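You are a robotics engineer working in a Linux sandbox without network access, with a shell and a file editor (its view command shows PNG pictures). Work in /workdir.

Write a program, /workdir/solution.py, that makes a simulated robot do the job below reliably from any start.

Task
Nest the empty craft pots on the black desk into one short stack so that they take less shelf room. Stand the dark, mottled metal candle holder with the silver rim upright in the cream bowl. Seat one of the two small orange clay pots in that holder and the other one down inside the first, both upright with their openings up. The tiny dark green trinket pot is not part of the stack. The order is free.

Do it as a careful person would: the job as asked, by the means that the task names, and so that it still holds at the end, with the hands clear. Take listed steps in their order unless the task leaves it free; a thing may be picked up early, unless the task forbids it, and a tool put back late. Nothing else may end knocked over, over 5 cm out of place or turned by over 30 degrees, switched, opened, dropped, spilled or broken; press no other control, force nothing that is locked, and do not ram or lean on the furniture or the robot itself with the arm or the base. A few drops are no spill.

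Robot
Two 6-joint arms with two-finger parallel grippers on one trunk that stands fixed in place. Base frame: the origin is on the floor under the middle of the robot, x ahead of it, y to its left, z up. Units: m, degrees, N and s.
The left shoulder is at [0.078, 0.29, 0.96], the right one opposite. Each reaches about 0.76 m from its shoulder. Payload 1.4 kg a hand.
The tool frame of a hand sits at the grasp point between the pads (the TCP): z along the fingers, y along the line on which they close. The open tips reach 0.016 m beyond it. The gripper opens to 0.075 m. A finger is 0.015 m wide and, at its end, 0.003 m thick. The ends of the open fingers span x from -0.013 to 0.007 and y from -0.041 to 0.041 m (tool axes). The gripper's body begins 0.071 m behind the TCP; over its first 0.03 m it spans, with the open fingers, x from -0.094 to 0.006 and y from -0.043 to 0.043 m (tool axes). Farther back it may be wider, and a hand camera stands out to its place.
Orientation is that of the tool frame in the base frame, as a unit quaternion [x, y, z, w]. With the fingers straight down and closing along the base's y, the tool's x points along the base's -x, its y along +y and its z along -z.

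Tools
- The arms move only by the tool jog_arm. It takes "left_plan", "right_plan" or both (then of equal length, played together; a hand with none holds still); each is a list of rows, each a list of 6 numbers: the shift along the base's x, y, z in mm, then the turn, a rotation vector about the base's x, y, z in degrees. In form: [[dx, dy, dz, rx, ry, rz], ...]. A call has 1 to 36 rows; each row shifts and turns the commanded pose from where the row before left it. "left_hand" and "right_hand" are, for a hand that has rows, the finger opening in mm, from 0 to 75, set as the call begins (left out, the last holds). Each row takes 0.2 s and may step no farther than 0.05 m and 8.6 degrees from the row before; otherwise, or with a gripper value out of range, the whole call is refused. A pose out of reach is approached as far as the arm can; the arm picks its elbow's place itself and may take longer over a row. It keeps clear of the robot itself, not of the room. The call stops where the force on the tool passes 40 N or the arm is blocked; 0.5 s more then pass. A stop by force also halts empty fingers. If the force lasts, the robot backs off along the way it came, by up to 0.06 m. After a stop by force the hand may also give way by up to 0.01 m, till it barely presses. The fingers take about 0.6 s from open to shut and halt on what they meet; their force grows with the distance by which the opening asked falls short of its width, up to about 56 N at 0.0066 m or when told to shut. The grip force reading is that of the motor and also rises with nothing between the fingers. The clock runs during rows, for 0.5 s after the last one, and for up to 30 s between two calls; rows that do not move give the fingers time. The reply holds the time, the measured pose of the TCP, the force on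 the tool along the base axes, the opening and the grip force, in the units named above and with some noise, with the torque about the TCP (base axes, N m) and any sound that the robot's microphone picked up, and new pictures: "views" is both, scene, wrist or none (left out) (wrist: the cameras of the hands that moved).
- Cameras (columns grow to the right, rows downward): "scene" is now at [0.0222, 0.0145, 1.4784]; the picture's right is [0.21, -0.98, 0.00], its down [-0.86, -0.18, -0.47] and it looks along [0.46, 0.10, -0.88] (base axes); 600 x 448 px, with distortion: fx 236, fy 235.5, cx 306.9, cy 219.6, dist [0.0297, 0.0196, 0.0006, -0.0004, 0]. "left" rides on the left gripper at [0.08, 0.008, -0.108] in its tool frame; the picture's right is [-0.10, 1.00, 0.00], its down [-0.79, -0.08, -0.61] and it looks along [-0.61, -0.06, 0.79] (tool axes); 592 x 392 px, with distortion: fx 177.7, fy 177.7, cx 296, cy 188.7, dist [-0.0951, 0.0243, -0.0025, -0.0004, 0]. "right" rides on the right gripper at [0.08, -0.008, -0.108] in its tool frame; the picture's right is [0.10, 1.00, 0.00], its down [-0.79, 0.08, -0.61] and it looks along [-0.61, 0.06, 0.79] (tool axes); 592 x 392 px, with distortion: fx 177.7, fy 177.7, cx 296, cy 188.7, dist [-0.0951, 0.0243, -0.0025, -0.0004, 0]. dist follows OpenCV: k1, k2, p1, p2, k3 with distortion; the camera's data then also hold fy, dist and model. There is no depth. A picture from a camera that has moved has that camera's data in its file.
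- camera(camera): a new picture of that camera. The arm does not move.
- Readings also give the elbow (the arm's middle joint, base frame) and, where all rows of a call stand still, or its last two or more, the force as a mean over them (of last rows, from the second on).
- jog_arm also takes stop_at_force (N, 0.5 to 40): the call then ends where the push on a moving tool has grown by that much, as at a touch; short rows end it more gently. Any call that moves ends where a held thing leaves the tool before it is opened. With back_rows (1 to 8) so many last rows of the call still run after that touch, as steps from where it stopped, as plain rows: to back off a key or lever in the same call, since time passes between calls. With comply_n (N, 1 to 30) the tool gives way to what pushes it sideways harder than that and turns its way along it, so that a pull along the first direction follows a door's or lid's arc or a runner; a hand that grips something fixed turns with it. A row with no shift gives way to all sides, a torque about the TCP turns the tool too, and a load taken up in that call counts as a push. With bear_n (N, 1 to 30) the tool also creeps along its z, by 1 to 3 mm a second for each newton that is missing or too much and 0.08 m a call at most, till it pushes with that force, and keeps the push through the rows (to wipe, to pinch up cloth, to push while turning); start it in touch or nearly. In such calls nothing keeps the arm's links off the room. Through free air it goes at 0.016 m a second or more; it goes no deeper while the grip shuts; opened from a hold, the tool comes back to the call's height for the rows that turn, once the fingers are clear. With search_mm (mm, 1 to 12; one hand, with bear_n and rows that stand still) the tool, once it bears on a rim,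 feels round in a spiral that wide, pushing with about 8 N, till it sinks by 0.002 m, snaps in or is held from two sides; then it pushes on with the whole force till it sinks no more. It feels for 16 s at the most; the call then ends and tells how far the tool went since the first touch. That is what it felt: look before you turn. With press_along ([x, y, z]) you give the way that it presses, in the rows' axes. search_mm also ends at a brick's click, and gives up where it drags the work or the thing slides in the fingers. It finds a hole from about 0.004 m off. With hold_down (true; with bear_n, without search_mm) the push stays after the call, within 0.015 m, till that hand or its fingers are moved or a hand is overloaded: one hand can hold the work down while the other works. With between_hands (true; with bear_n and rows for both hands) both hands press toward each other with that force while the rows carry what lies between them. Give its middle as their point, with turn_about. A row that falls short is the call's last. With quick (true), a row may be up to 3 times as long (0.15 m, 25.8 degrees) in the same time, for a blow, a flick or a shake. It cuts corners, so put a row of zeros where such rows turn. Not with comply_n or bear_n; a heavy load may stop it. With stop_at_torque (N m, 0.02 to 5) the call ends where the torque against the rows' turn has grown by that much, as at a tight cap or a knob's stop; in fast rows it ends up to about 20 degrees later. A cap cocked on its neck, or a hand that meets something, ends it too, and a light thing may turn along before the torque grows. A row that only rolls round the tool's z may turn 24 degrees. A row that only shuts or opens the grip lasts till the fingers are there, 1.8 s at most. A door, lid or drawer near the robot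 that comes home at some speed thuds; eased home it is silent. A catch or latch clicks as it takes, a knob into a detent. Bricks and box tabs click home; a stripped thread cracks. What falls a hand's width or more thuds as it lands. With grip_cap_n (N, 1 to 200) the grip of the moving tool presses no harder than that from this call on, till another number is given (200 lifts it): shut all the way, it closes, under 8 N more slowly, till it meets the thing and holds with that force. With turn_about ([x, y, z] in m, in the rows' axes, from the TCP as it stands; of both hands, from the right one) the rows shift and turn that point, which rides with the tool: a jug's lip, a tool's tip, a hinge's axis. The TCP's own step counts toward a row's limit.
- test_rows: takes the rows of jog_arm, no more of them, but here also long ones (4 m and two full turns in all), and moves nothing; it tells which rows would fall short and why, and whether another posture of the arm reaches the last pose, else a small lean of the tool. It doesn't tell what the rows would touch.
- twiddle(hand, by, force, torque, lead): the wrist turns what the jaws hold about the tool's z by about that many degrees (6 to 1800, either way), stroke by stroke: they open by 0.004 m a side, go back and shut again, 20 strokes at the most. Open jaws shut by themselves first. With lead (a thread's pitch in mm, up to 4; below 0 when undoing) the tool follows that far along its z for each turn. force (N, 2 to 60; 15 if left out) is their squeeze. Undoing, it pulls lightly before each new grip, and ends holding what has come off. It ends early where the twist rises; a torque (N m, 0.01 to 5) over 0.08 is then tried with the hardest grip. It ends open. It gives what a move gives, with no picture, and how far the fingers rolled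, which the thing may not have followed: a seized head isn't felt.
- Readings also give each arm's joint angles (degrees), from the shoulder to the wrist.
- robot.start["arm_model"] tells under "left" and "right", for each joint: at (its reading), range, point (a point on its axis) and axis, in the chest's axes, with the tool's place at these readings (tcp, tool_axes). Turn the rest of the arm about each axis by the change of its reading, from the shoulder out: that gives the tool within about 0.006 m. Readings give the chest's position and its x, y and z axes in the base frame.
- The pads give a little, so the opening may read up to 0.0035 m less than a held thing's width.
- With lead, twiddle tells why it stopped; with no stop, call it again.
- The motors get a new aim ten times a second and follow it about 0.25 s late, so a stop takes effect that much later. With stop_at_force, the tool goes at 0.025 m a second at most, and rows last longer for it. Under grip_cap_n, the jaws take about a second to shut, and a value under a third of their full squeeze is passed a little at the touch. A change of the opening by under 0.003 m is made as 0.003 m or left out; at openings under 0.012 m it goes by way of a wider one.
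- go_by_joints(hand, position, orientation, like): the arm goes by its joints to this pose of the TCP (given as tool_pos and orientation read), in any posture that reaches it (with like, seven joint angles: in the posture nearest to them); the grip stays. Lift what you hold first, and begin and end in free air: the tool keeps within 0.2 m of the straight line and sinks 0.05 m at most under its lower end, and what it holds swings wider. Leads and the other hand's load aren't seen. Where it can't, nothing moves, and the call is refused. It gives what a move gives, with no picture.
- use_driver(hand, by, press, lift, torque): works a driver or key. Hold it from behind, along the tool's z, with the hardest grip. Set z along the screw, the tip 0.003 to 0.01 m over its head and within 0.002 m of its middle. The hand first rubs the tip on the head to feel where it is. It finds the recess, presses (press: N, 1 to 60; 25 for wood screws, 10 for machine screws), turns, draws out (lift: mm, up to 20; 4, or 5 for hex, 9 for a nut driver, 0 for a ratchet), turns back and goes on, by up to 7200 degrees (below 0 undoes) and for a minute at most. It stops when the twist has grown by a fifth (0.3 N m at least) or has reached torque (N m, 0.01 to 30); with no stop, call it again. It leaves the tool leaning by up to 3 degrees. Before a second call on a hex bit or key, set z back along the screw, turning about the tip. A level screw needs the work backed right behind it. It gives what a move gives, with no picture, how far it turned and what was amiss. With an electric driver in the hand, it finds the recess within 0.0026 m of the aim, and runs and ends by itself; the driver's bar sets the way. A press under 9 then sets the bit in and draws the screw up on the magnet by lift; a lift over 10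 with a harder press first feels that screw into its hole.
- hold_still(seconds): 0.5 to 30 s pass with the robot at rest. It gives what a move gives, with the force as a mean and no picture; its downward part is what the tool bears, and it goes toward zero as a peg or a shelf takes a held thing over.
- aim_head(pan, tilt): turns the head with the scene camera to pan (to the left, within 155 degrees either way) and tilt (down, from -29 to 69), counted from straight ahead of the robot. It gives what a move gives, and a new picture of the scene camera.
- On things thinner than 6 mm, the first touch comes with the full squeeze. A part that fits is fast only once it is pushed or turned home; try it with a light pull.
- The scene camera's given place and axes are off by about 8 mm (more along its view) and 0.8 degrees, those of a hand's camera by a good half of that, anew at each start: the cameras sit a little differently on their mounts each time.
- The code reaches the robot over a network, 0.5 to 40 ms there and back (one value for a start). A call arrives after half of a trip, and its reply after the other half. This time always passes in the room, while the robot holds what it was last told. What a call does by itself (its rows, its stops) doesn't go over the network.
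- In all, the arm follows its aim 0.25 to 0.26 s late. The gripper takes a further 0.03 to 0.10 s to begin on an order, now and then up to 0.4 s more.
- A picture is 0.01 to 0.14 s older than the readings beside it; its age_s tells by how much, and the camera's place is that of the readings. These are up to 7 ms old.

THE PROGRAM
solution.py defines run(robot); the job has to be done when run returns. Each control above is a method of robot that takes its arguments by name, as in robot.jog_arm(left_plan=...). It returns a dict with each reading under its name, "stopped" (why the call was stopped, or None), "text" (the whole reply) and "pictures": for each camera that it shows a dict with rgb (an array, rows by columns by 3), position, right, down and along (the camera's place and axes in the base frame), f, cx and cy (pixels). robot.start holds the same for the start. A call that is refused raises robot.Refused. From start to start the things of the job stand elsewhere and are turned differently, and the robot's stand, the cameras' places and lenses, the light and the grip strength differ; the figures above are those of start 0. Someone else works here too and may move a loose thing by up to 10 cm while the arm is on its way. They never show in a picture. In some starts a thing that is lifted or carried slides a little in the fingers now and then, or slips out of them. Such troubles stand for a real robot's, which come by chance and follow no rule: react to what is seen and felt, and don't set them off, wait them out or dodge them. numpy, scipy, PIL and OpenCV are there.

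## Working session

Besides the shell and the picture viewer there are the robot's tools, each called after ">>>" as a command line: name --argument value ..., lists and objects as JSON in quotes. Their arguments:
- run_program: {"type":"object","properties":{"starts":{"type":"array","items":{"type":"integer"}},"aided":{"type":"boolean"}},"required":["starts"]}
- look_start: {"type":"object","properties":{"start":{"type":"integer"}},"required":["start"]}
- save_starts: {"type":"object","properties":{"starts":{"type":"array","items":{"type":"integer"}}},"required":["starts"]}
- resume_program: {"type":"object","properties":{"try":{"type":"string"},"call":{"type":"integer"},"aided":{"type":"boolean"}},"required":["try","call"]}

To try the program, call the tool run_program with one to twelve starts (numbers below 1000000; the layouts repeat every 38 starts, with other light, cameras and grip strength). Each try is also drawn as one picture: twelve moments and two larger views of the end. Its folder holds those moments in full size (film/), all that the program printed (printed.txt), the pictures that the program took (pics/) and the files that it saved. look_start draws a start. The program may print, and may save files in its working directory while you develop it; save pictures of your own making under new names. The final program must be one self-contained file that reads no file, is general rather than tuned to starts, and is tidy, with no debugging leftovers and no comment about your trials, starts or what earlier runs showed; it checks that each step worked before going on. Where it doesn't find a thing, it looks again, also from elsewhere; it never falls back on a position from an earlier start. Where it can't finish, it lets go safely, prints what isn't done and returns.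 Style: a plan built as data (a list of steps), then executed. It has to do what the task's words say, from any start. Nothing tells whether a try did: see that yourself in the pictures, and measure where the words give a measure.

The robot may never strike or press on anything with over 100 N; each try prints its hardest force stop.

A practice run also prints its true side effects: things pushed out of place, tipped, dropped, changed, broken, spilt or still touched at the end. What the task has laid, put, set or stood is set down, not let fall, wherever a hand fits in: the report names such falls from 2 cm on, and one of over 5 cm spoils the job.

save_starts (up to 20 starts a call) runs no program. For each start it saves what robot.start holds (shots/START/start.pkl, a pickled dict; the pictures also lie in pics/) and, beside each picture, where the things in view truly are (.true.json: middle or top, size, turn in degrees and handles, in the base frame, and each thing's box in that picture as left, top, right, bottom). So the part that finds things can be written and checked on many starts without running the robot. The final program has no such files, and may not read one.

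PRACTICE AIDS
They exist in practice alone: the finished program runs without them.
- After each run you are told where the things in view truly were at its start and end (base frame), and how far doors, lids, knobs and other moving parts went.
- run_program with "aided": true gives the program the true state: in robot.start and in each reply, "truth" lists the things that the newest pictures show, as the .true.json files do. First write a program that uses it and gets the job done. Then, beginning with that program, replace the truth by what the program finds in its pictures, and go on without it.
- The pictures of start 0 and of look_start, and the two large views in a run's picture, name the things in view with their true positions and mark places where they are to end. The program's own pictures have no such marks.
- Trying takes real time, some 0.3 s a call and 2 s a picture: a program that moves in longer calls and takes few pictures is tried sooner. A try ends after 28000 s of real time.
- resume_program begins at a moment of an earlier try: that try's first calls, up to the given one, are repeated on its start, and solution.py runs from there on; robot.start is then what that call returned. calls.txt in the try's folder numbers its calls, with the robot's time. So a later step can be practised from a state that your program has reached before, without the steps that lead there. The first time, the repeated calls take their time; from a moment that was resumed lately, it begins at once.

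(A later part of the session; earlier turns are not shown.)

View /workdir/v/a.png

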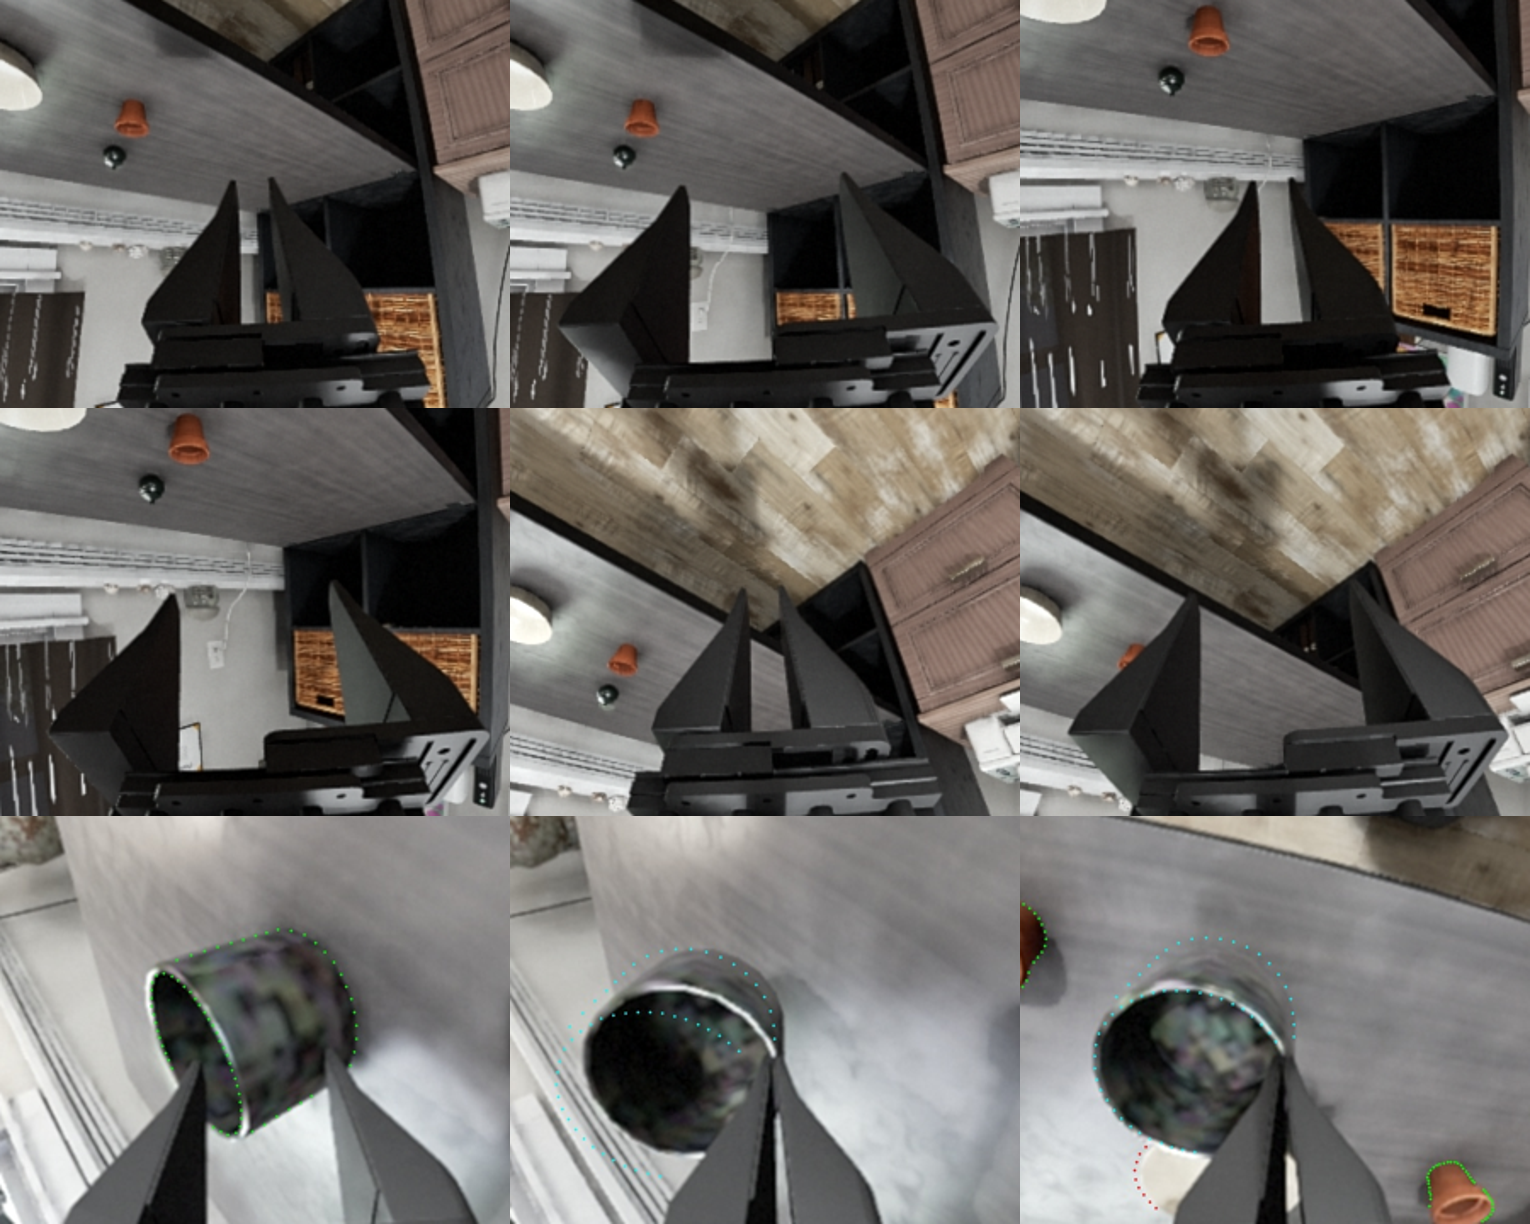

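```bash
cd /workdir && ls -la . src runs && cat build.sh && cat src/a_vision.py
```

```text
.:
total 78860
drwxr-xr-x 10 agent agent     4096 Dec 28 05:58 .
drwxr-xr-x 22 root  root      4096 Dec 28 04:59 ..
drwxr-xr-x  2 agent agent     4096 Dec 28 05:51 __pycache__
-rwxr-xr-x  1 agent agent      256 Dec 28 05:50 build.sh
-rw-r--r--  1 agent agent     1186 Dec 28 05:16 cam.py
-rw-r--r--  1 agent agent     2270 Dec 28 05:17 collect.py
-rw-r--r--  1 agent agent      303 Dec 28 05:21 ds.py
-rw-r--r--  1 agent agent     4703 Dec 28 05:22 fit0.py
-rw-r--r--  1 agent agent 80560726 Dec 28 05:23 fits.pkl
-rw-r--r--  1 agent agent     1221 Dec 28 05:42 jlag.py
-rw-r--r--  1 agent agent     2172 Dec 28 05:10 kin.py
-rw-r--r--  1 agent agent      642 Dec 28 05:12 lay.py
-rw-r--r--  1 agent agent      360 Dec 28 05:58 lk.py
-rw-r--r--  1 agent agent      754 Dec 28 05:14 mont.py
drwxr-xr-x  3 agent agent     4096 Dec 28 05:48 old
-rw-r--r--  1 agent agent      627 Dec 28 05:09 ov.py
drwxr-xr-x  2 agent agent     4096 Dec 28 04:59 pics
drwxr-xr-x 22 agent agent     4096 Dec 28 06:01 runs
drwxr-xr-x 40 agent agent     4096 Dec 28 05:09 shots
-rw-r--r--  1 agent agent    49963 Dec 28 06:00 solution.py
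drwxr-xr-x  2 agent agent     4096 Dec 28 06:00 src
drwxr-xr-x  3 agent agent     4096 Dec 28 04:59 start0
-rw-r--r--  1 agent agent      556 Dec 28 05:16 t1.py
-rw-r--r--  1 agent agent      907 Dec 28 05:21 t2.py
-rw-r--r--  1 agent agent     1127 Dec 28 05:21 t3.py
-rw-r--r--  1 agent agent     2004 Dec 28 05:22 t4.py
-rw-r--r--  1 agent agent     2747 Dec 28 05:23 t5.py
-rw-r--r--  1 agent agent      900 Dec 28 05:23 t6.py
-rw-r--r--  1 agent agent     2575 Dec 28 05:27 t7.py
-rw-r--r--  1 agent agent     1148 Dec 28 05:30 t8.py
-rw-r--r--  1 agent agent      887 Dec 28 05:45 t9.py
-rw-r--r--  1 agent agent     1094 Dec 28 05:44 top.py
-rw-r--r--  1 agent agent      940 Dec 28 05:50 tplan.py
drwxr-xr-x  2 agent agent     4096 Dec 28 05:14 v

runs:
total 88
drwxr-xr-x 22 agent agent 4096 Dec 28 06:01 .
drwxr-xr-x 10 agent agent 4096 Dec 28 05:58 ..
drwxr-xr-x  4 agent agent 4096 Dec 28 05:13 003_start27
drwxr-xr-x  4 agent agent 4096 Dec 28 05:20 004_start0
drwxr-xr-x  4 agent agent 4096 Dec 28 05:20 004_start10
drwxr-xr-x  4 agent agent 4096 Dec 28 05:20 004_start13
drwxr-xr-x  4 agent agent 4096 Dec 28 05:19 004_start19
drwxr-xr-x  4 agent agent 4096 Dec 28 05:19 004_start2
drwxr-xr-x  4 agent agent 4096 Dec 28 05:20 004_start23
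drwxr-xr-x  4 agent agent 4096 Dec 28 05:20 004_start3
drwxr-xr-x  4 agent agent 4096 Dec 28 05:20 004_start30
drwxr-xr-x  4 agent agent 4096 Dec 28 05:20 004_start33
drwxr-xr-x  4 agent agent 4096 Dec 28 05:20 004_start5
drwxr-xr-x  4 agent agent 4096 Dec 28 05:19 004_start6
drwxr-xr-x  4 agent agent 4096 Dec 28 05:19 004_start8
drwxr-xr-x  4 agent agent 4096 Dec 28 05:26 005_start10
drwxr-xr-x  4 agent agent 4096 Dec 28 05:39 006_start30
drwxr-xr-x  4 agent agent 4096 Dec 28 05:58 007_start11
drwxr-xr-x  4 agent agent 4096 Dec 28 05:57 007_start22
drwxr-xr-x  4 agent agent 4096 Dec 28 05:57 007_start30
drwxr-xr-x  4 agent agent 4096 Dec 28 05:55 007_start6
drwxr-xr-x  4 agent agent 4096 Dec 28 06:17 008_start22

src:
total 72
drwxr-xr-x  2 agent agent  4096 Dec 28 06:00 .
drwxr-xr-x 10 agent agent  4096 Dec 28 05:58 ..
-rw-r--r--  1 agent agent 15728 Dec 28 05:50 a_vision.py
-rw-r--r--  1 agent agent 13565 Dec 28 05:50 b_hand.py
-rw-r--r--  1 agent agent  4912 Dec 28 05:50 c_plan.py
-rw-r--r--  1 agent agent 10312 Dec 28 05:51 d_job.py
-rw-r--r--  1 agent agent  1104 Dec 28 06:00 x_probe.py
-rw-r--r--  1 agent agent  4342 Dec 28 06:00 z_debug.py
#!/bin/sh
cd /workdir
if [ "$1" = clean ]; then cat src/a_vision.py src/b_hand.py src/c_plan.py src/d_job.py > solution.py
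else cat src/a_vision.py src/b_hand.py src/c_plan.py src/d_job.py src/z_debug.py > solution.py; fi
python3 -m py_compile solution.py
"""Nest two clay pots in the candle holder and stand the holder in the bowl.

The head camera maps the desk.  The hands' cameras then fit the things'
outlines, which gives both where a thing is and how far the hand truly is from
its reading.  The job is a list of steps; each one is checked by eye, and the
list is made anew from a fresh map whenever a step fails.
"""
from dataclasses import dataclass, field, replace

import cv2
import numpy as np
from scipy.spatial.transform import Rotation

DESK = 0.74
UP = np.array([0.0, 0.0, 1.0])


# ---------------------------------------------------------------- geometry

def unit(v):
    return v / max(np.linalg.norm(v), 1e-9)


def turn(rotvec):
    return Rotation.from_rotvec(rotvec).as_matrix()


def rotvec(matrix):
    return Rotation.from_matrix(matrix).as_rotvec()


def swing(a, b):
    """The shortest turn, as a rotation vector, that takes direction a to b."""
    normal = np.cross(a, b)
    size = np.linalg.norm(normal)
    return np.arctan2(size, a @ b) * (normal / size if size > 1e-9 else np.array([1.0, 0, 0]))


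def angle(a, b):
    return np.degrees(np.linalg.norm(swing(a, b)))


def heading(degrees):
    return np.array([np.cos(np.radians(degrees)), np.sin(np.radians(degrees)), 0.0])


def apart(a, b):
    return np.hypot(a[0] - b[0], a[1] - b[1])


def without(things, thing):
    return [t for t in things if t is not thing]


def grid(*axes):
    return np.stack(np.meshgrid(*axes, indexing="ij"), -1).reshape(-1, len(axes))


def ring(radius, height, count=36):
    t = np.linspace(0, 2 * np.pi, count, endpoint=False)
    return np.c_[radius * np.cos(t), radius * np.sin(t), np.full(count, height)]


def attitude(yaw, tilt, roll=0.0):
    """Tool axes with the fingers leaning from straight down toward heading yaw."""
    return Rotation.from_euler("ZYZ", [yaw, 180 - tilt, roll], degrees=True).as_matrix()


# ------------------------------------------------------------------ things

@dataclass(frozen=True)
class Shape:
    """A round thing.  Its outline is given by rings (radius, height over the foot).
    What is seated in it has its foot at seat, give or take play (height, lean)."""
    radius: float
    height: float
    foot: float
    cue: str
    solids: tuple
    mouth: tuple = None
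    seat: float = 0.0
    play: tuple = None


POT = Shape(0.027, 0.047, 0.017, "red",
            (((0.0267, 0.046), (0.0265, 0.036)), ((0.0233, 0.036), (0.017, 0.0))), None, 0.026, (0.002, 3))
HOLDER = Shape(0.042, 0.062, 0.042, "dark", (((0.0417, 0.0616), (0.0415, 0.0)),), (0.0386, 0.062), 0.0035, (0.0005, 1))
BOWL = Shape(0.064, 0.043, 0.046, "light", (), (0.0642, 0.042), 0.009, (0.0015, 5))
TRINKET = Shape(0.026, 0.052, 0.026, "dark",
                (((0.014, 0.0), (0.024, 0.012), (0.026, 0.022), (0.019, 0.035), (0.006, 0.046)),))


@dataclass(eq=False)
class Thing:
    """pos is the middle of its foot; on is what it is seated in."""
    name: str
    shape: Shape
    pos: np.ndarray
    axis: np.ndarray = field(default_factory=UP.copy)
    on: "Thing" = None

    def points(self, local):
        return np.asarray(local) @ turn(swing(UP, self.axis)).T + self.pos

    def at(self, height):
        return self.pos + height * self.axis

    @property
    def middle(self):
        return self.at(self.shape.height / 2)

    @property
    def top(self):
        return self.at(self.shape.height)

    @property
    def seat(self):
        return self.at(self.shape.seat)

    @property
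    def root(self):
        return self.on.root if self.on else self

    def rides(self, other):
        return self.on is not None and (self.on is other or self.on.rides(other))

    def follow(self, before, after):
        """Move as if fixed to a thing that went from one pose to another."""
        rotation = turn(swing(before.axis, after.axis))
        self.pos, self.axis = after.pos + rotation @ (self.pos - before.pos), rotation @ self.axis

    def move(self, to, things):
        """Take on another pose, together with all that is seated in it."""
        before = replace(self)
        for thing in things:
            if thing is self or thing.rides(self):
                thing.follow(before, to)

    def hides(self, points, eye):
        """Which of the points this thing's wall or floor hides from the eye."""
        shape = self.shape
        rays = points[:, None] + np.linspace(0.004, 1, 120)[:, None] * (eye - points)[:, None] - self.pos
        height = rays @ self.axis
        across = np.linalg.norm(rays - height[..., None] * self.axis, axis=2)
        level = (height > 0) & (height < shape.height + 0.002)
        inside = across < shape.foot + (shape.radius - shape.foot) * np.minimum(1, 1.3 * height / shape.height)
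        from_outside = (level & ~inside).any(1) | (height[:, 0] < 0)
        return (level & inside).any(1) & from_outside


# ------------------------------------------------------------------ vision

class View:
    """A picture, its camera, and the cues in which the things stand out."""

    def __init__(self, picture):
        self.rgb = np.asarray(picture["rgb"], np.float32)
        self.pos = np.array(picture["position"], float)
        axes = np.array([picture["right"], picture["down"], picture["along"]], float).T
        self.rot = Rotation.from_matrix(axes).as_matrix()
        self.lens = np.array([[picture["f"], 0, picture["cx"]],
                              [0, picture.get("fy", picture["f"]), picture["cy"]], [0, 0, 1]], float)
        self.dist = np.array(picture.get("dist", np.zeros(5)), float)
        soft = cv2.GaussianBlur(self.rgb, (0, 0), 0.7)
        light = np.sqrt(soft.mean(2) + 10) / 4.5
        redness = (soft[..., 0] - soft[..., 1]) / (soft[..., 0] + soft[..., 1] + 20)
        self.cues = {"light": light, "dark": -light, "red": 3 * np.clip(redness, 0.03, 0.3)}
        self.free = np.zeros(light.shape, np.float32)
        self.free[4:-4, 4:-4] = 1

    def pixels(self, points):
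        local = (np.asarray(points) - self.pos) @ self.rot
        depth = np.maximum(local[..., 2], 0.25 * np.linalg.norm(local, axis=-1))
        x, y = local[..., 0] / depth, local[..., 1] / depth
        k1, k2, p1, p2, k3 = self.dist
        r = x * x + y * y
        gain = 1 + r * (k1 + r * (k2 + r * k3))
        bent = np.stack([x * gain + 2 * p1 * x * y + p2 * (r + 2 * x * x),
                         y * gain + p1 * (r + 2 * y * y) + 2 * p2 * x * y], -1)
        return bent * self.lens.diagonal()[:2] + self.lens[:2, 2]

    def ray(self, pixel):
        flat = cv2.undistortPointsIter(np.array([[pixel]], float), self.lens, self.dist, None, None, (3, 40, 1e-6))
        return unit(self.rot @ np.append(flat.ravel(), 1))

    def on_level(self, pixel, z):
        ray = self.ray(pixel)
        return self.pos + ray * (z - self.pos[2]) / min(ray[2], -0.05)

    @staticmethod
    def sample(image, pixels):
        pixels = np.atleast_2d(pixels).astype(np.float32)
        flat = pixels.reshape(len(pixels), -1, 2)
        values = cv2.remap(image, flat[..., 0], flat[..., 1], cv2.INTER_LINEAR)
        return values.reshape(pixels.shape[:-1] + image.shape[2:])

    def cover(self, points):
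        """Leave out of all fits what lies behind these points' hull."""
        cv2.fillConvexPoly(self.free, cv2.convexHull(self.pixels(points).astype(np.int32)), 0)

    def hull(self, thing, rings):
        local = np.vstack([ring(*r) for r in rings])
        pixels = self.pixels(thing.points(local)).astype(np.float32)
        order = cv2.convexHull(pixels, returnPoints=False).ravel()
        return local[order], pixels[order]

    def outline(self, thing, others=(), count=48):
        """Visible points of the outline in the thing's frame, their outward normals
        in the picture, and the share of the outline that they make up."""
        shape = thing.shape
        mirrors_bowl = shape is HOLDER and any(o.shape is BOWL and apart(o.pos, thing.pos) < 0.08 for o in others)
        loops = [] if mirrors_bowl else [self.hull(thing, rings) for rings in shape.solids]
        alike = [self.hull(o, rings)[1] for o in others if o.shape is shape for rings in shape.solids]
        solids = [pixels for _, pixels in loops]
        if shape.mouth:
            loops.append(self.hull(thing, [shape.mouth]))
        points, normals, total = [], [], 0
        for index, (local, pixels) in enumerate(loops):
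            steps = np.roll(pixels, -1, 0) - pixels
            lengths = np.linalg.norm(steps, axis=1) + 1e-9
            ends = np.cumsum(lengths)
            along = (np.arange(count) + 0.5) / count * ends[-1]
            side = np.searchsorted(ends, along)
            part = (1 - (ends[side] - along) / lengths[side])[:, None]
            spots = local[side] + part * (np.roll(local, -1, 0) - local)[side]
            seen = (pixels[side] + part * steps[side]).tolist()

            def clear_of(polygon, margin):
                return np.array([cv2.pointPolygonTest(polygon, p, True) < -margin for p in seen])

            keep = np.ones(count, bool)
            if index < len(solids):
                for polygon in solids[:index] + solids[index + 1:]:
                    keep &= clear_of(polygon, 0.7)
                if shape.mouth:
                    keep &= spots[:, 2] < shape.mouth[1] - 0.004
            total += keep.sum()
            for polygon in alike:
                keep &= clear_of(polygon, 2.0)
            points.append(spots[keep])
            normals.append((steps[side][:, ::-1] * [1, -1] / lengths[side, None])[keep])
        points, normals = np.vstack(points), np.vstack(normals)
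        if len(points):
            world = thing.points(points)
            keep = self.sample(self.free, self.pixels(world)) > 0.99
            for other in others:
                keep &= ~other.hides(world, self.pos)
            points, normals = points[keep], normals[keep]
        return points, normals, len(points) / max(total, 1)

    def edges(self, cue, pixels, normals, reach):
        """The nearest strong edge along each normal, and how clear it is (0 to 1)."""
        offsets = np.arange(-reach - 1, reach + 1.01, 0.5)
        values = self.sample(self.cues[cue], pixels[:, None] + offsets[:, None] * normals[:, None])
        falls, offsets = values[:, :-4] - values[:, 4:], offsets[2:-2]
        best = np.argmax(falls * np.exp(-0.5 * (offsets / reach) ** 2), 1)
        inner = np.clip(best, 1, len(offsets) - 2)
        a, b, c = (falls[np.arange(len(pixels)), inner + k] for k in (-1, 0, 1))
        shift = offsets[inner] + 0.5 * np.clip(0.5 * (a - c) / np.minimum(a - 2 * b + c, -1e-6), -1, 1)
        return pixels + shift[:, None] * normals, np.clip(b / 0.18, 0, 1) * (best == inner)

    def contrast(self, cue, pixels, normals, width=1.5):
        """For each outline (a row of pixels), how well the cue falls off across it."""
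        image = self.cues[cue]
        fall = self.sample(image, pixels - width * normals) - self.sample(image, pixels + width * normals)
        return (np.tanh(fall / 0.15) * self.sample(self.free, pixels)).mean(-1)


@dataclass
class Match:
    """Points of a thing's outline and the picture's edges that go with them."""
    points: np.ndarray
    normals: np.ndarray
    edges: np.ndarray
    weights: np.ndarray
    share: float

    @classmethod
    def of(cls, view, thing, others, reach):
        points, normals, share = view.outline(thing, others)
        if len(points) < 8:
            return None
        pixels = view.pixels(thing.points(points))
        return cls(points, normals, *view.edges(thing.shape.cue, pixels, normals, reach), share)

    def misses(self, view, world):
        return ((view.pixels(world) - self.edges) * self.normals).sum(1)

    def quality(self, view, thing):
        return float(np.mean(self.weights * (np.abs(self.misses(view, thing.points(self.points))) < 1.2)))

    def slopes(self, view, thing):
        world = thing.points(self.points)
        misses = self.misses(view, world)
        slopes = np.array([self.misses(view, world + 1e-5 * e) - misses for e in np.eye(3)]).T / 1e-5
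        return world, misses, slopes


def nudge(thing, step):
    """Shift a thing and turn it about its middle."""
    middle = thing.middle + step[:3]
    thing.axis = turn(step[3:]) @ thing.axis
    thing.pos = middle - thing.axis * thing.shape.height / 2


def snap(view, guess, others, shift, lean, reaches=(5, 3, 2, 2)):
    """Fit one thing to the edges near its guessed outline; gives it, its match and quality."""
    thing = replace(guess)
    stiffness = 1 / np.r_[np.broadcast_to(shift, 3), np.full(3, np.radians(lean))] ** 2
    for reach in reaches:
        match = Match.of(view, thing, others, reach)
        if match is None:
            return thing, None, 0.0
        for _ in range(2):
            world, misses, slopes = match.slopes(view, thing)
            jacobian = np.c_[slopes, np.cross(world - thing.middle, slopes)]
            weighted = jacobian.T * (match.weights / (1 + (misses / (0.35 * reach)) ** 2))
            strain = np.r_[thing.middle - guess.middle, swing(guess.axis, thing.axis)]
            nudge(thing, -np.linalg.solve(weighted @ jacobian + np.diag(stiffness),
                                          weighted @ misses + stiffness * strain))
    return thing, match, match.quality(view, thing)


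def spot(view, guess, others, span, lean=4.0):
    """Look for a thing within span pixels of its guessed place, nearer or farther too."""
    points, normals, share = view.outline(guess, others, 28)
    if share < 0.2:
        return guess, None, 0.0
    middle = guess.middle
    centre, pixels = view.pixels(middle), view.pixels(guess.points(points))
    shifts = grid(*[np.arange(-span, span + 1, 2.0)] * 2)
    scales = np.exp(np.linspace(-1, 1, 5) * min(0.18, 0.04 + span / 200))
    scores = np.array([view.contrast(guess.shape.cue, centre + (pixels - centre) * k + shifts[:, None], normals)
                       for k in scales]) - 0.08 * (shifts ** 2).sum(1) / span ** 2
    k, s = np.unravel_index(scores.argmax(), scores.shape)
    moved = view.pos + view.ray(centre + shifts[s]) * np.linalg.norm(middle - view.pos) / scales[k]
    return snap(view, replace(guess, pos=guess.pos + moved - middle), others, 0.02, lean)


def sweep(view, guess, others, reach, count=21):
    """The best place for a thing on its level, within reach of the guess, and the contrast there."""
    points, normals, share = view.outline(guess, others, 28)
    if len(points) < 6:
        return guess, 0.0
    offsets = grid(*[np.linspace(-reach, reach, count)] * 2, [0])
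    scores = view.contrast(guess.shape.cue, view.pixels(guess.points(points) + offsets[:, None]), normals, 1.3)
    return replace(guess, pos=guess.pos + offsets[scores.argmax()]), scores.max()


def fit_seated(view, thing, base, others):
    """Fit a thing as seated in base; gives it and the quality."""
    height, lean = base.shape.play
    guess, _ = sweep(view, replace(thing, pos=base.seat, axis=base.axis), others, 0.003 if base.shape is POT else 0.012)
    fit, match, quality = snap(view, guess, others, (0.004, 0.004, height), lean, (3, 2, 2))
    return fit, quality if match and match.share > 0.2 else 0.0


def scan(view, shape, others=()):
    """The likeliest places of such a thing on the desk, with their contrast, best first."""
    tiles = grid(np.arange(0.3, 0.95, 0.1), np.arange(-0.55, 0.6, 0.1), [DESK])
    found = []
    for thing, score in sorted((sweep(view, Thing("", shape, tile), (), 0.05) for tile in tiles), key=lambda f: -f[1]):
        if all(apart(thing.pos, o.pos) > 0.8 * (shape.radius + o.shape.radius) for o in [*others, *(f[0] for f in found)]):
            found.append((thing, score))
    return found
```

```bash
cd /workdir && cat src/b_hand.py
```

```text
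# -------------------------------------------------------------------- hands

TIP = 0.016
FINGER_Z = (-0.060, -0.026, -0.018, -0.010, -0.002, 0.006, 0.014)
FINGER_THICK = (0.027, 0.0134, 0.0099, 0.0071, 0.0058, 0.0043, 0.0029)
HAND_DOUBT = np.r_[0.012, 0.012, 0.006, np.radians([3, 3, 3])]
STILL = [0.0] * 6


class Setback(Exception):
    """A step did not go as planned."""


def finger(sign, opening, margin=0.0):
    """Corners of one finger, a wedge that flares away from the camera (tool frame)."""
    corners = []
    for z, thick, back in ((TIP + margin, 0.003, 0.009), (-0.010, 0.007, 0.022), (-0.066, 0.029, 0.088)):
        corners += [[x, sign * (opening / 2 + y), z] for x in (0.007, -back) for y in (-margin, thick + margin)]
    return np.array(corners)


class Hand:
    """One arm.  Its poses are true ones in the map: the reading plus the error seen by its camera."""

    def __init__(self, robot, side):
        self.robot, self.side = robot, side
        self.sign = 1 if side == "left" else -1
        self.reply = robot.start
        points = np.array(robot.start["arm_model"][side]["point"]) + robot.start["chest position"]
        self.base = np.r_[points[0][:2], points[1][2]]
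        self.shift, self.twist, self.mount = np.zeros(3), np.eye(3), np.zeros(3)
        self.doubt = np.diag(HAND_DOUBT ** 2)
        self.goal = self.seen_from = self.reading()
        self.load = self.held = None

    def reading(self):
        return (np.array(self.reply[f"{self.side}_tool_pos"], float),
                Rotation.from_quat(self.reply[f"{self.side}_orientation"]).as_matrix())

    @property
    def pos(self):
        return self.reading()[0] + self.shift

    @property
    def rot(self):
        return self.reading()[1] @ self.twist

    @property
    def opening(self):
        return self.reply[f"{self.side}_opening"]

    def bearing(self, point):
        return np.degrees(np.arctan2(point[1] - self.base[1], point[0] - self.base[0]))

    def reaches(self, pos, rot, spare=0.008):
        """Whether the arm gets to this pose with some room left in every joint."""
        pos, rot = pos - self.shift, rot @ self.twist.T
        wrist = pos - rot @ [0.0446, 0, 0.1663]
        out = heading(self.bearing(wrist))
        pitch = np.arctan2(rot[2, 2], rot[:, 2] @ out)
        pitch -= 2 * np.pi * (pitch > np.pi / 2)
        ahead = apart(wrist, self.base) - 0.074 * np.cos(pitch) - 0.020
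        above = wrist[2] - 0.074 * np.sin(pitch) - self.base[2]
        upper, lower, stretch = 0.264, 0.2522, np.hypot(ahead, above)
        if ahead < 0.05 or not 0.16 < stretch < upper + lower - spare:
            return False
        bend = np.arccos((stretch ** 2 - upper ** 2 - lower ** 2) / (2 * upper * lower))
        rise = np.arctan2(above, ahead) + np.arctan2(lower * np.sin(bend), upper + lower * np.cos(bend))
        wrist_pitch = np.degrees(rise - bend - pitch) - 13.8
        rolled = angle(rot[:, 0], np.sin(pitch) * out - np.cos(pitch) * UP)
        return abs(wrist_pitch) < 85 - 400 * spare and rolled < 114 and abs(rot[:, 2] @ np.cross(UP, out)) < 0.9

    # -- moving

    def jog(self, rows, **options):
        if "opening" in options:
            options[f"{self.side}_hand"] = float(np.clip(options.pop("opening") * 1000, 0, 75))
        self.reply = self.robot.jog_arm(**{f"{self.side}_plan": rows}, **options)
        if self.reply["stopped"] or "out of reach" in self.reply["text"]:
            self.goal = self.reading()
        if self.reply["stopped"]:
            raise Setback(f"the {self.side} arm stopped: {self.reply['stopped']}")

    def go(self, pos, rot, pace=0.025, **options):
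        """Swing round the shoulder to a pose, by at most pace metres a row."""
        ends = (self.goal, (pos - self.shift, rot @ self.twist.T))
        polar = np.array([[apart(p, self.base), self.bearing(p), p[2]] for p, _ in ends])
        first, last = (turn(-UP * np.radians(b)) @ r for (_, r), b in zip(ends, polar[:, 1]))
        spin = rotvec(last @ first.T)
        slewed = np.radians(abs(polar[1, 1] - polar[0, 1]))
        way = np.hypot(np.linalg.norm((polar[1] - polar[0])[::2]), slewed * polar[:, 0].max())
        count = int(max(way, 0.25 * (np.linalg.norm(spin) + slewed)) / pace) + 1
        shares = np.linspace(0, 1, count + 1)
        if count > 3:
            shares = np.r_[0, 0.3, np.arange(1, count), count - 0.3, count] / count
        poses = []
        for share in shares:
            radius, bearing, z = polar[0] + share * (polar[1] - polar[0])
            poses.append((np.r_[(self.base + radius * heading(bearing))[:2], z],
                          turn(UP * np.radians(bearing)) @ turn(share * spin) @ first))
        rows = [self.row(a, b) for a, b in zip(poses, poses[1:])] + [STILL]
        self.goal = ends[1]
        for start in range(0, len(rows), 36):
            self.jog(rows[start:start + 36], **options)

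    @staticmethod
    def row(a, b):
        return np.r_[(b[0] - a[0]) * 1000, np.degrees(rotvec(b[1] @ a[1].T))].tolist()

    @property
    def miss(self):
        return self.goal[0] - self.reading()[0]

    def reach(self, pos, rot, within, pace=0.025, tries=6, **options):
        """Go to a pose, then make up for friction and sag until it is met within so much."""
        self.go(pos, rot, pace, **options)
        for _ in range(tries):
            miss = np.linalg.norm(self.miss)
            if miss < within:
                break
            row = np.array(self.row(self.reading(), self.goal))
            self.jog([(row * min(0.9, 0.012 / miss, 3 / max(np.linalg.norm(row[3:]), 0.1))).tolist(), STILL])

    def rise(self, height, pace=0.012):
        """Go straight up from where the hand has come to rest."""
        pos, rot = self.goal
        self.go(np.r_[pos[:2] + self.shift[:2], self.pos[2] + height], rot @ self.twist, pace)

    def set_fingers(self, opening, **options):
        self.jog([STILL] * 4, opening=opening, **options)

    # -- seeing

    def picture(self):
        """A fresh picture, with the camera's place given in the tool frame."""
        self.reply = self.robot.jog_arm(**{f"{self.side}_plan": [STILL]}, views="wrist")
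        view = View(self.reply["pictures"][self.side])
        pos, rot = self.reading()
        view.pos, view.rot = (view.pos - pos) @ rot + self.mount, rot.T @ view.rot
        return view

    def calibrate(self):
        """Find where the camera sits from the fingers' outer edges, open and nearly shut."""
        z = np.linspace(0.013, -0.026, 16)
        shots = []
        for opening in (0.015, 0.075):
            self.set_fingers(opening)
            view = self.picture()
            view.pos -= self.mount
            for sign in (1, -1):
                y = self.opening / 2 + np.interp(z, FINGER_Z, FINGER_THICK)
                points = np.c_[np.full(len(z), 0.006), sign * y, z]
                steps = np.gradient(view.pixels(points), axis=0)
                normals = sign * steps[:, ::-1] * [1, -1] / np.linalg.norm(steps, axis=1)[:, None]
                tip = [[0.006, sign * (self.opening / 2 + 0.002), TIP]] * 3
                shots.append((view, np.vstack([points, tip]), np.vstack([normals, [[0, -1]] * 3])))
        best = np.zeros(3)
        for step, count in ((0.001, 11), (0.00025, 6)):
            offsets = best + step * grid(*[np.arange(-count, count + 1)] * 3)
            falls = []
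            for view, points, normals in shots:
                pixels = view.pixels(points - offsets[:, None])
                inner, outer = (view.sample(view.cues["dark"], pixels + k * normals) for k in (-0.9, 0.9))
                falls.append(np.tanh((inner - outer) / 0.5).mean(1))
            index = np.argmax(np.mean(falls, 0) - 150 * (offsets ** 2).sum(1))
            best = offsets[index]
        self.mount = best
        return min(fall[index] for fall in falls)

    def look(self, things, target=None, span=24):
        """Fit the things in sight, the load and the hand's own error; gives each one's quality."""
        view = self.picture()
        for sign in (1, -1):
            corners = finger(sign, self.opening, 0.002)
            view.cover(corners[:8])
            view.cover(corners[4:])
        view.cover(grid([0.008, -0.094], [-0.045, 0.045], [-0.060, -0.10]))
        eye = view.pos, view.rot

        def follow():
            view.pos, view.rot = self.pos + self.rot @ eye[0], self.rot @ eye[1]
            self.carry(things)

        follow()
        wanted = target and target.root
        matches = {}
        for thing in things:
            in_sight = unit(thing.pos - view.pos) @ view.rot[:, 2] > 0.45
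            if in_sight and not thing.on and thing is not self.load and thing.shape is not TRINKET:
                _, match, quality = spot(view, thing, without(things, thing), span)
                if quality > 0.5 and match.share > (0.2 if thing is wanted else 0.6):
                    matches[thing] = match
        seen = self.adjust(view, follow, things, matches, wanted)
        if self.load:
            seen[self.load] = self.check_load(view, things)
        for thing in sorted(things, key=lambda t: t.pos[2]):
            covered = any(t.on is thing and t.shape is thing.shape for t in things)
            if thing.on and thing.root is wanted and not covered:
                fit, quality = fit_seated(view, thing, thing.on, without(things, thing))
                if quality > 0.5:
                    thing.move(fit, things)
                    seen[thing] = quality
                    if thing.on.shape is POT:
                        thing.on.pos = np.r_[thing.pos[:2], thing.on.pos[2]]
        self.last_view = view
        return seen

    def adjust(self, view, follow, things, matches, wanted):
        """Least squares over the hand's error and the places of the matched things on the desk."""
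        pos, rot = self.reading()
        travel = np.linalg.norm(pos - self.seen_from[0]) + 0.3 * np.linalg.norm(rotvec(rot @ self.seen_from[1].T))
        doubt = self.doubt + np.diag((HAND_DOUBT * min(0.8, 0.1 + 2.5 * travel)) ** 2)
        shift, twist = self.shift, self.twist
        guesses = {t: replace(t) for t in matches}
        while True:
            self.shift, self.twist = shift, twist
            for thing, guess in guesses.items():
                thing.move(guess, things)
            follow()
            if not matches:
                return {}
            size = 6 + 2 * len(matches)
            prior = np.diag(np.r_[np.zeros(6), np.repeat([0.015 if t is wanted else 0.005 for t in matches], 2) ** -2.0])
            prior[:6, :6] = np.linalg.inv(doubt)
            for round_, tolerance in enumerate((50, 20, 3, 1.5, 1, 1, 1)):
                normal = prior.copy()
                pull = prior @ np.concatenate([self.shift - shift, rotvec(self.twist @ twist.T)]
                                              + [(t.pos - guesses[t].pos)[:2] for t in matches])
                for k, thing in enumerate(matches, 3):
                    if round_ in (3, 5):
                        matches[thing] = Match.of(view, thing, without(things, thing), 2) or matches[thing]
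                    world, misses, slopes = matches[thing].slopes(view, thing)
                    jacobian = np.zeros((len(misses), size))
                    jacobian[:, :6] = -np.c_[slopes, np.cross(world - self.pos, slopes) @ rot]
                    jacobian[:, 2 * k:2 * k + 2] = slopes[:, :2]
                    weighted = jacobian.T * (0.4 * matches[thing].weights / (1 + (misses / tolerance) ** 2))
                    normal += weighted @ jacobian
                    pull += weighted @ misses
                step = -np.linalg.solve(normal, pull)
                self.shift, self.twist = self.shift + step[:3], turn(step[3:6]) @ self.twist
                for k, thing in enumerate(matches, 3):
                    thing.move(replace(thing, pos=thing.pos + np.r_[step[2 * k:2 * k + 2], 0]), things)
                follow()
            quality = {t: match.quality(view, t) for t, match in matches.items()}
            flaws = {t: 0.45 - quality[t] if t is wanted
                     else max(0.5 - quality[t], 20 * (apart(t.pos, guesses[t].pos) - 0.012)) for t in matches}
            worst = max(flaws, key=flaws.get)
            if flaws[worst] <= 0:
                self.doubt = np.linalg.inv(normal)[:6, :6]
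                self.seen_from = pos, rot
                return quality
            del matches[worst]

    # -- carrying

    def hold(self, thing):
        """Note how a thing sits in the fingers."""
        self.load = thing
        self.held = replace(thing, pos=(thing.pos - self.pos) @ self.rot, axis=thing.axis @ self.rot)

    def carry(self, things):
        if self.load:
            self.load.move(replace(self.held, pos=self.pos + self.rot @ self.held.pos, axis=self.rot @ self.held.axis),
                           things)

    def check_load(self, view, things):
        """Follow the load if it has clearly slid in the fingers; gives the quality of its fit."""
        load, others = self.load, without(things, self.load)
        match = Match.of(view, load, others, 2)
        if match is None:
            return 0.0
        best, quality = replace(load), match.quality(view, load)
        for fit, match, better in (snap(view, load, others, 0.003, 4), spot(view, load, others, 14, 12)):
            if better > max(quality + 0.12, 0.55) and match.share > 0.25:
                best, quality = fit, better
        load.move(best, things)
        self.hold(load)
        return quality
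```

```bash
cd /workdir && cat src/c_plan.py
```

```text
# --------------------------------------------------------------------- plan

CAMERA_BOX = grid([0.072, 0.106], [-0.026, 0.026], [-0.137, -0.103])
PALM = grid([0.006, -0.094], [-0.043, 0, 0.043], [-0.071, -0.10])
TURNS = (0, 15, -15, 30, -30, 50, -50, 75, -75)
HOVER = 0.09


@dataclass(frozen=True)
class Grip:
    """The fingers lean by tilt and shut on a point of the thing (ahead of, left of and over
    its foot), depth beyond the TCP.  A pinch across the near wall tips the thing by tips."""
    point: tuple
    depth: float
    opening: float
    tilt: float
    roll: float = 0.0
    tips: float = 0.0

    def pose(self, foot, yaw):
        rot = attitude(yaw, self.tilt, self.roll)
        return foot + turn(UP * np.radians(yaw)) @ self.point - rot @ [-0.001, 0, self.depth], rot

    @property
    def shut(self):
        return replace(self, tilt=self.tilt - self.tips, tips=0.0, opening=min(self.opening, 0.02) if self.tips else self.opening)

    def gap(self, foot, yaw, obstacles):
        """The room left between the hand and the desk or the obstacles."""
        pos, rot = self.pose(foot, yaw)
        fingers = [finger(sign, self.opening) for sign in (1, -1)]
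        points = np.vstack([CAMERA_BOX, PALM, *fingers, *((f[4:8] + f[8:]) / 2 for f in fingers)]) @ rot.T + pos
        return min([points[:, 2].min() - DESK + 0.008] + [
            np.maximum(np.hypot(*(points - o.pos)[:, :2].T) - o.shape.radius, points[:, 2] - o.top[2]).min()
            for o in obstacles])


def grips(thing, base, laden):
    """The ways to hold a thing that is to go into base (None: onto the desk), each with its cost."""
    for tilt in range(12, 63, 5):
        if thing.shape is POT:
            easy = 35 if base and base.shape is HOLDER else 50
            if tilt <= easy + 12:
                yield Grip((0, 0, 0.041), 0.003, 0.075, tilt), (tilt / easy) ** 4
        if thing.shape is HOLDER:
            for side in (1, -1):
                yield Grip((0, side * 0.0405, 0.052), 0.005, 0.014 if laden else 0.022, tilt), (tilt / 55) ** 4
        if base is None and not laden and thing.shape is not POT:
            wall = 20 * (thing.shape is BOWL)
            for roll in (90, -90) if tilt > wall + 5 else ():
                point = (0.002 - thing.shape.radius, 0, thing.shape.height - 0.002)
                yield Grip(point, -0.001, 0.05, tilt, roll, tilt - wall), 1.5 + (tilt / 55) ** 4


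def stance(hand, grip, foot, obstacles, rise, spare, turns=TURNS):
    """The cost and the heading with which a hand best gets to a thing that stands at foot."""
    best = np.inf, None
    for offset in turns:
        if abs(offset) / 100 >= best[0]:
            break
        yaw = hand.bearing(foot) + offset
        pos, rot = grip.pose(foot, yaw)
        if hand.reaches(pos, rot, spare) and hand.reaches(pos + UP * rise, rot, spare / 2):
            gap = grip.gap(foot, yaw, obstacles)
            cost = abs(offset) / 100 + (max(0.022 - gap, 0) / 0.012) ** 2
            if gap > 0.003 and cost < best[0]:
                best = cost, yaw
    return best


@dataclass
class Step:
    """Take a thing and seat it in base, or stand it at a spot on the desk."""
    thing: Thing
    base: Thing = None
    spot: np.ndarray = None
    hand: Hand = None
    grip: Grip = None

    def __str__(self):
        return f"{self.thing.name} " + (f"into the {self.base.name}" if self.base else "to a handier place")


def obstacles(things, *besides):
    roots = [t.root for t in besides if t]
    return [t for t in things if t.root not in roots]


def equip(step, hands, world):
    """Choose a step's hand and grip.  world maps each thing to its state at that time, and is moved on."""
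    things, thing, base = list(world.values()), world[step.thing], world.get(step.base)
    goal = base.seat if base else step.spot
    laden = any(t.on is thing for t in things)
    lowest = np.inf
    for grip, cost in grips(thing, base, laden):
        turns = TURNS[:1] if grip.tips else TURNS
        for hand in hands:
            total = 1 + cost
            if total < lowest:
                total += stance(hand, grip, thing.pos, obstacles(things, thing), HOVER, 0.012, turns)[0]
            if total < lowest:
                total += stance(hand, grip.shut, goal, obstacles(things, thing, base), 0.06, 0.012, turns)[0]
            if total < lowest:
                lowest, step.hand, step.grip = total, hand, grip
    thing.move(replace(thing, pos=goal, axis=UP), things)
    thing.on = base
    return lowest


def rehearse(steps, hands, things, limit):
    """The cost of a list of steps, played through on a copy of the things."""
    world = {t: replace(t) for t in things}
    for copy in world.values():
        copy.on = world.get(copy.on)
    total = 0.0
    for step in steps:
        total += equip(step, hands, world)
        if total >= limit:
            return np.inf
    return total
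```

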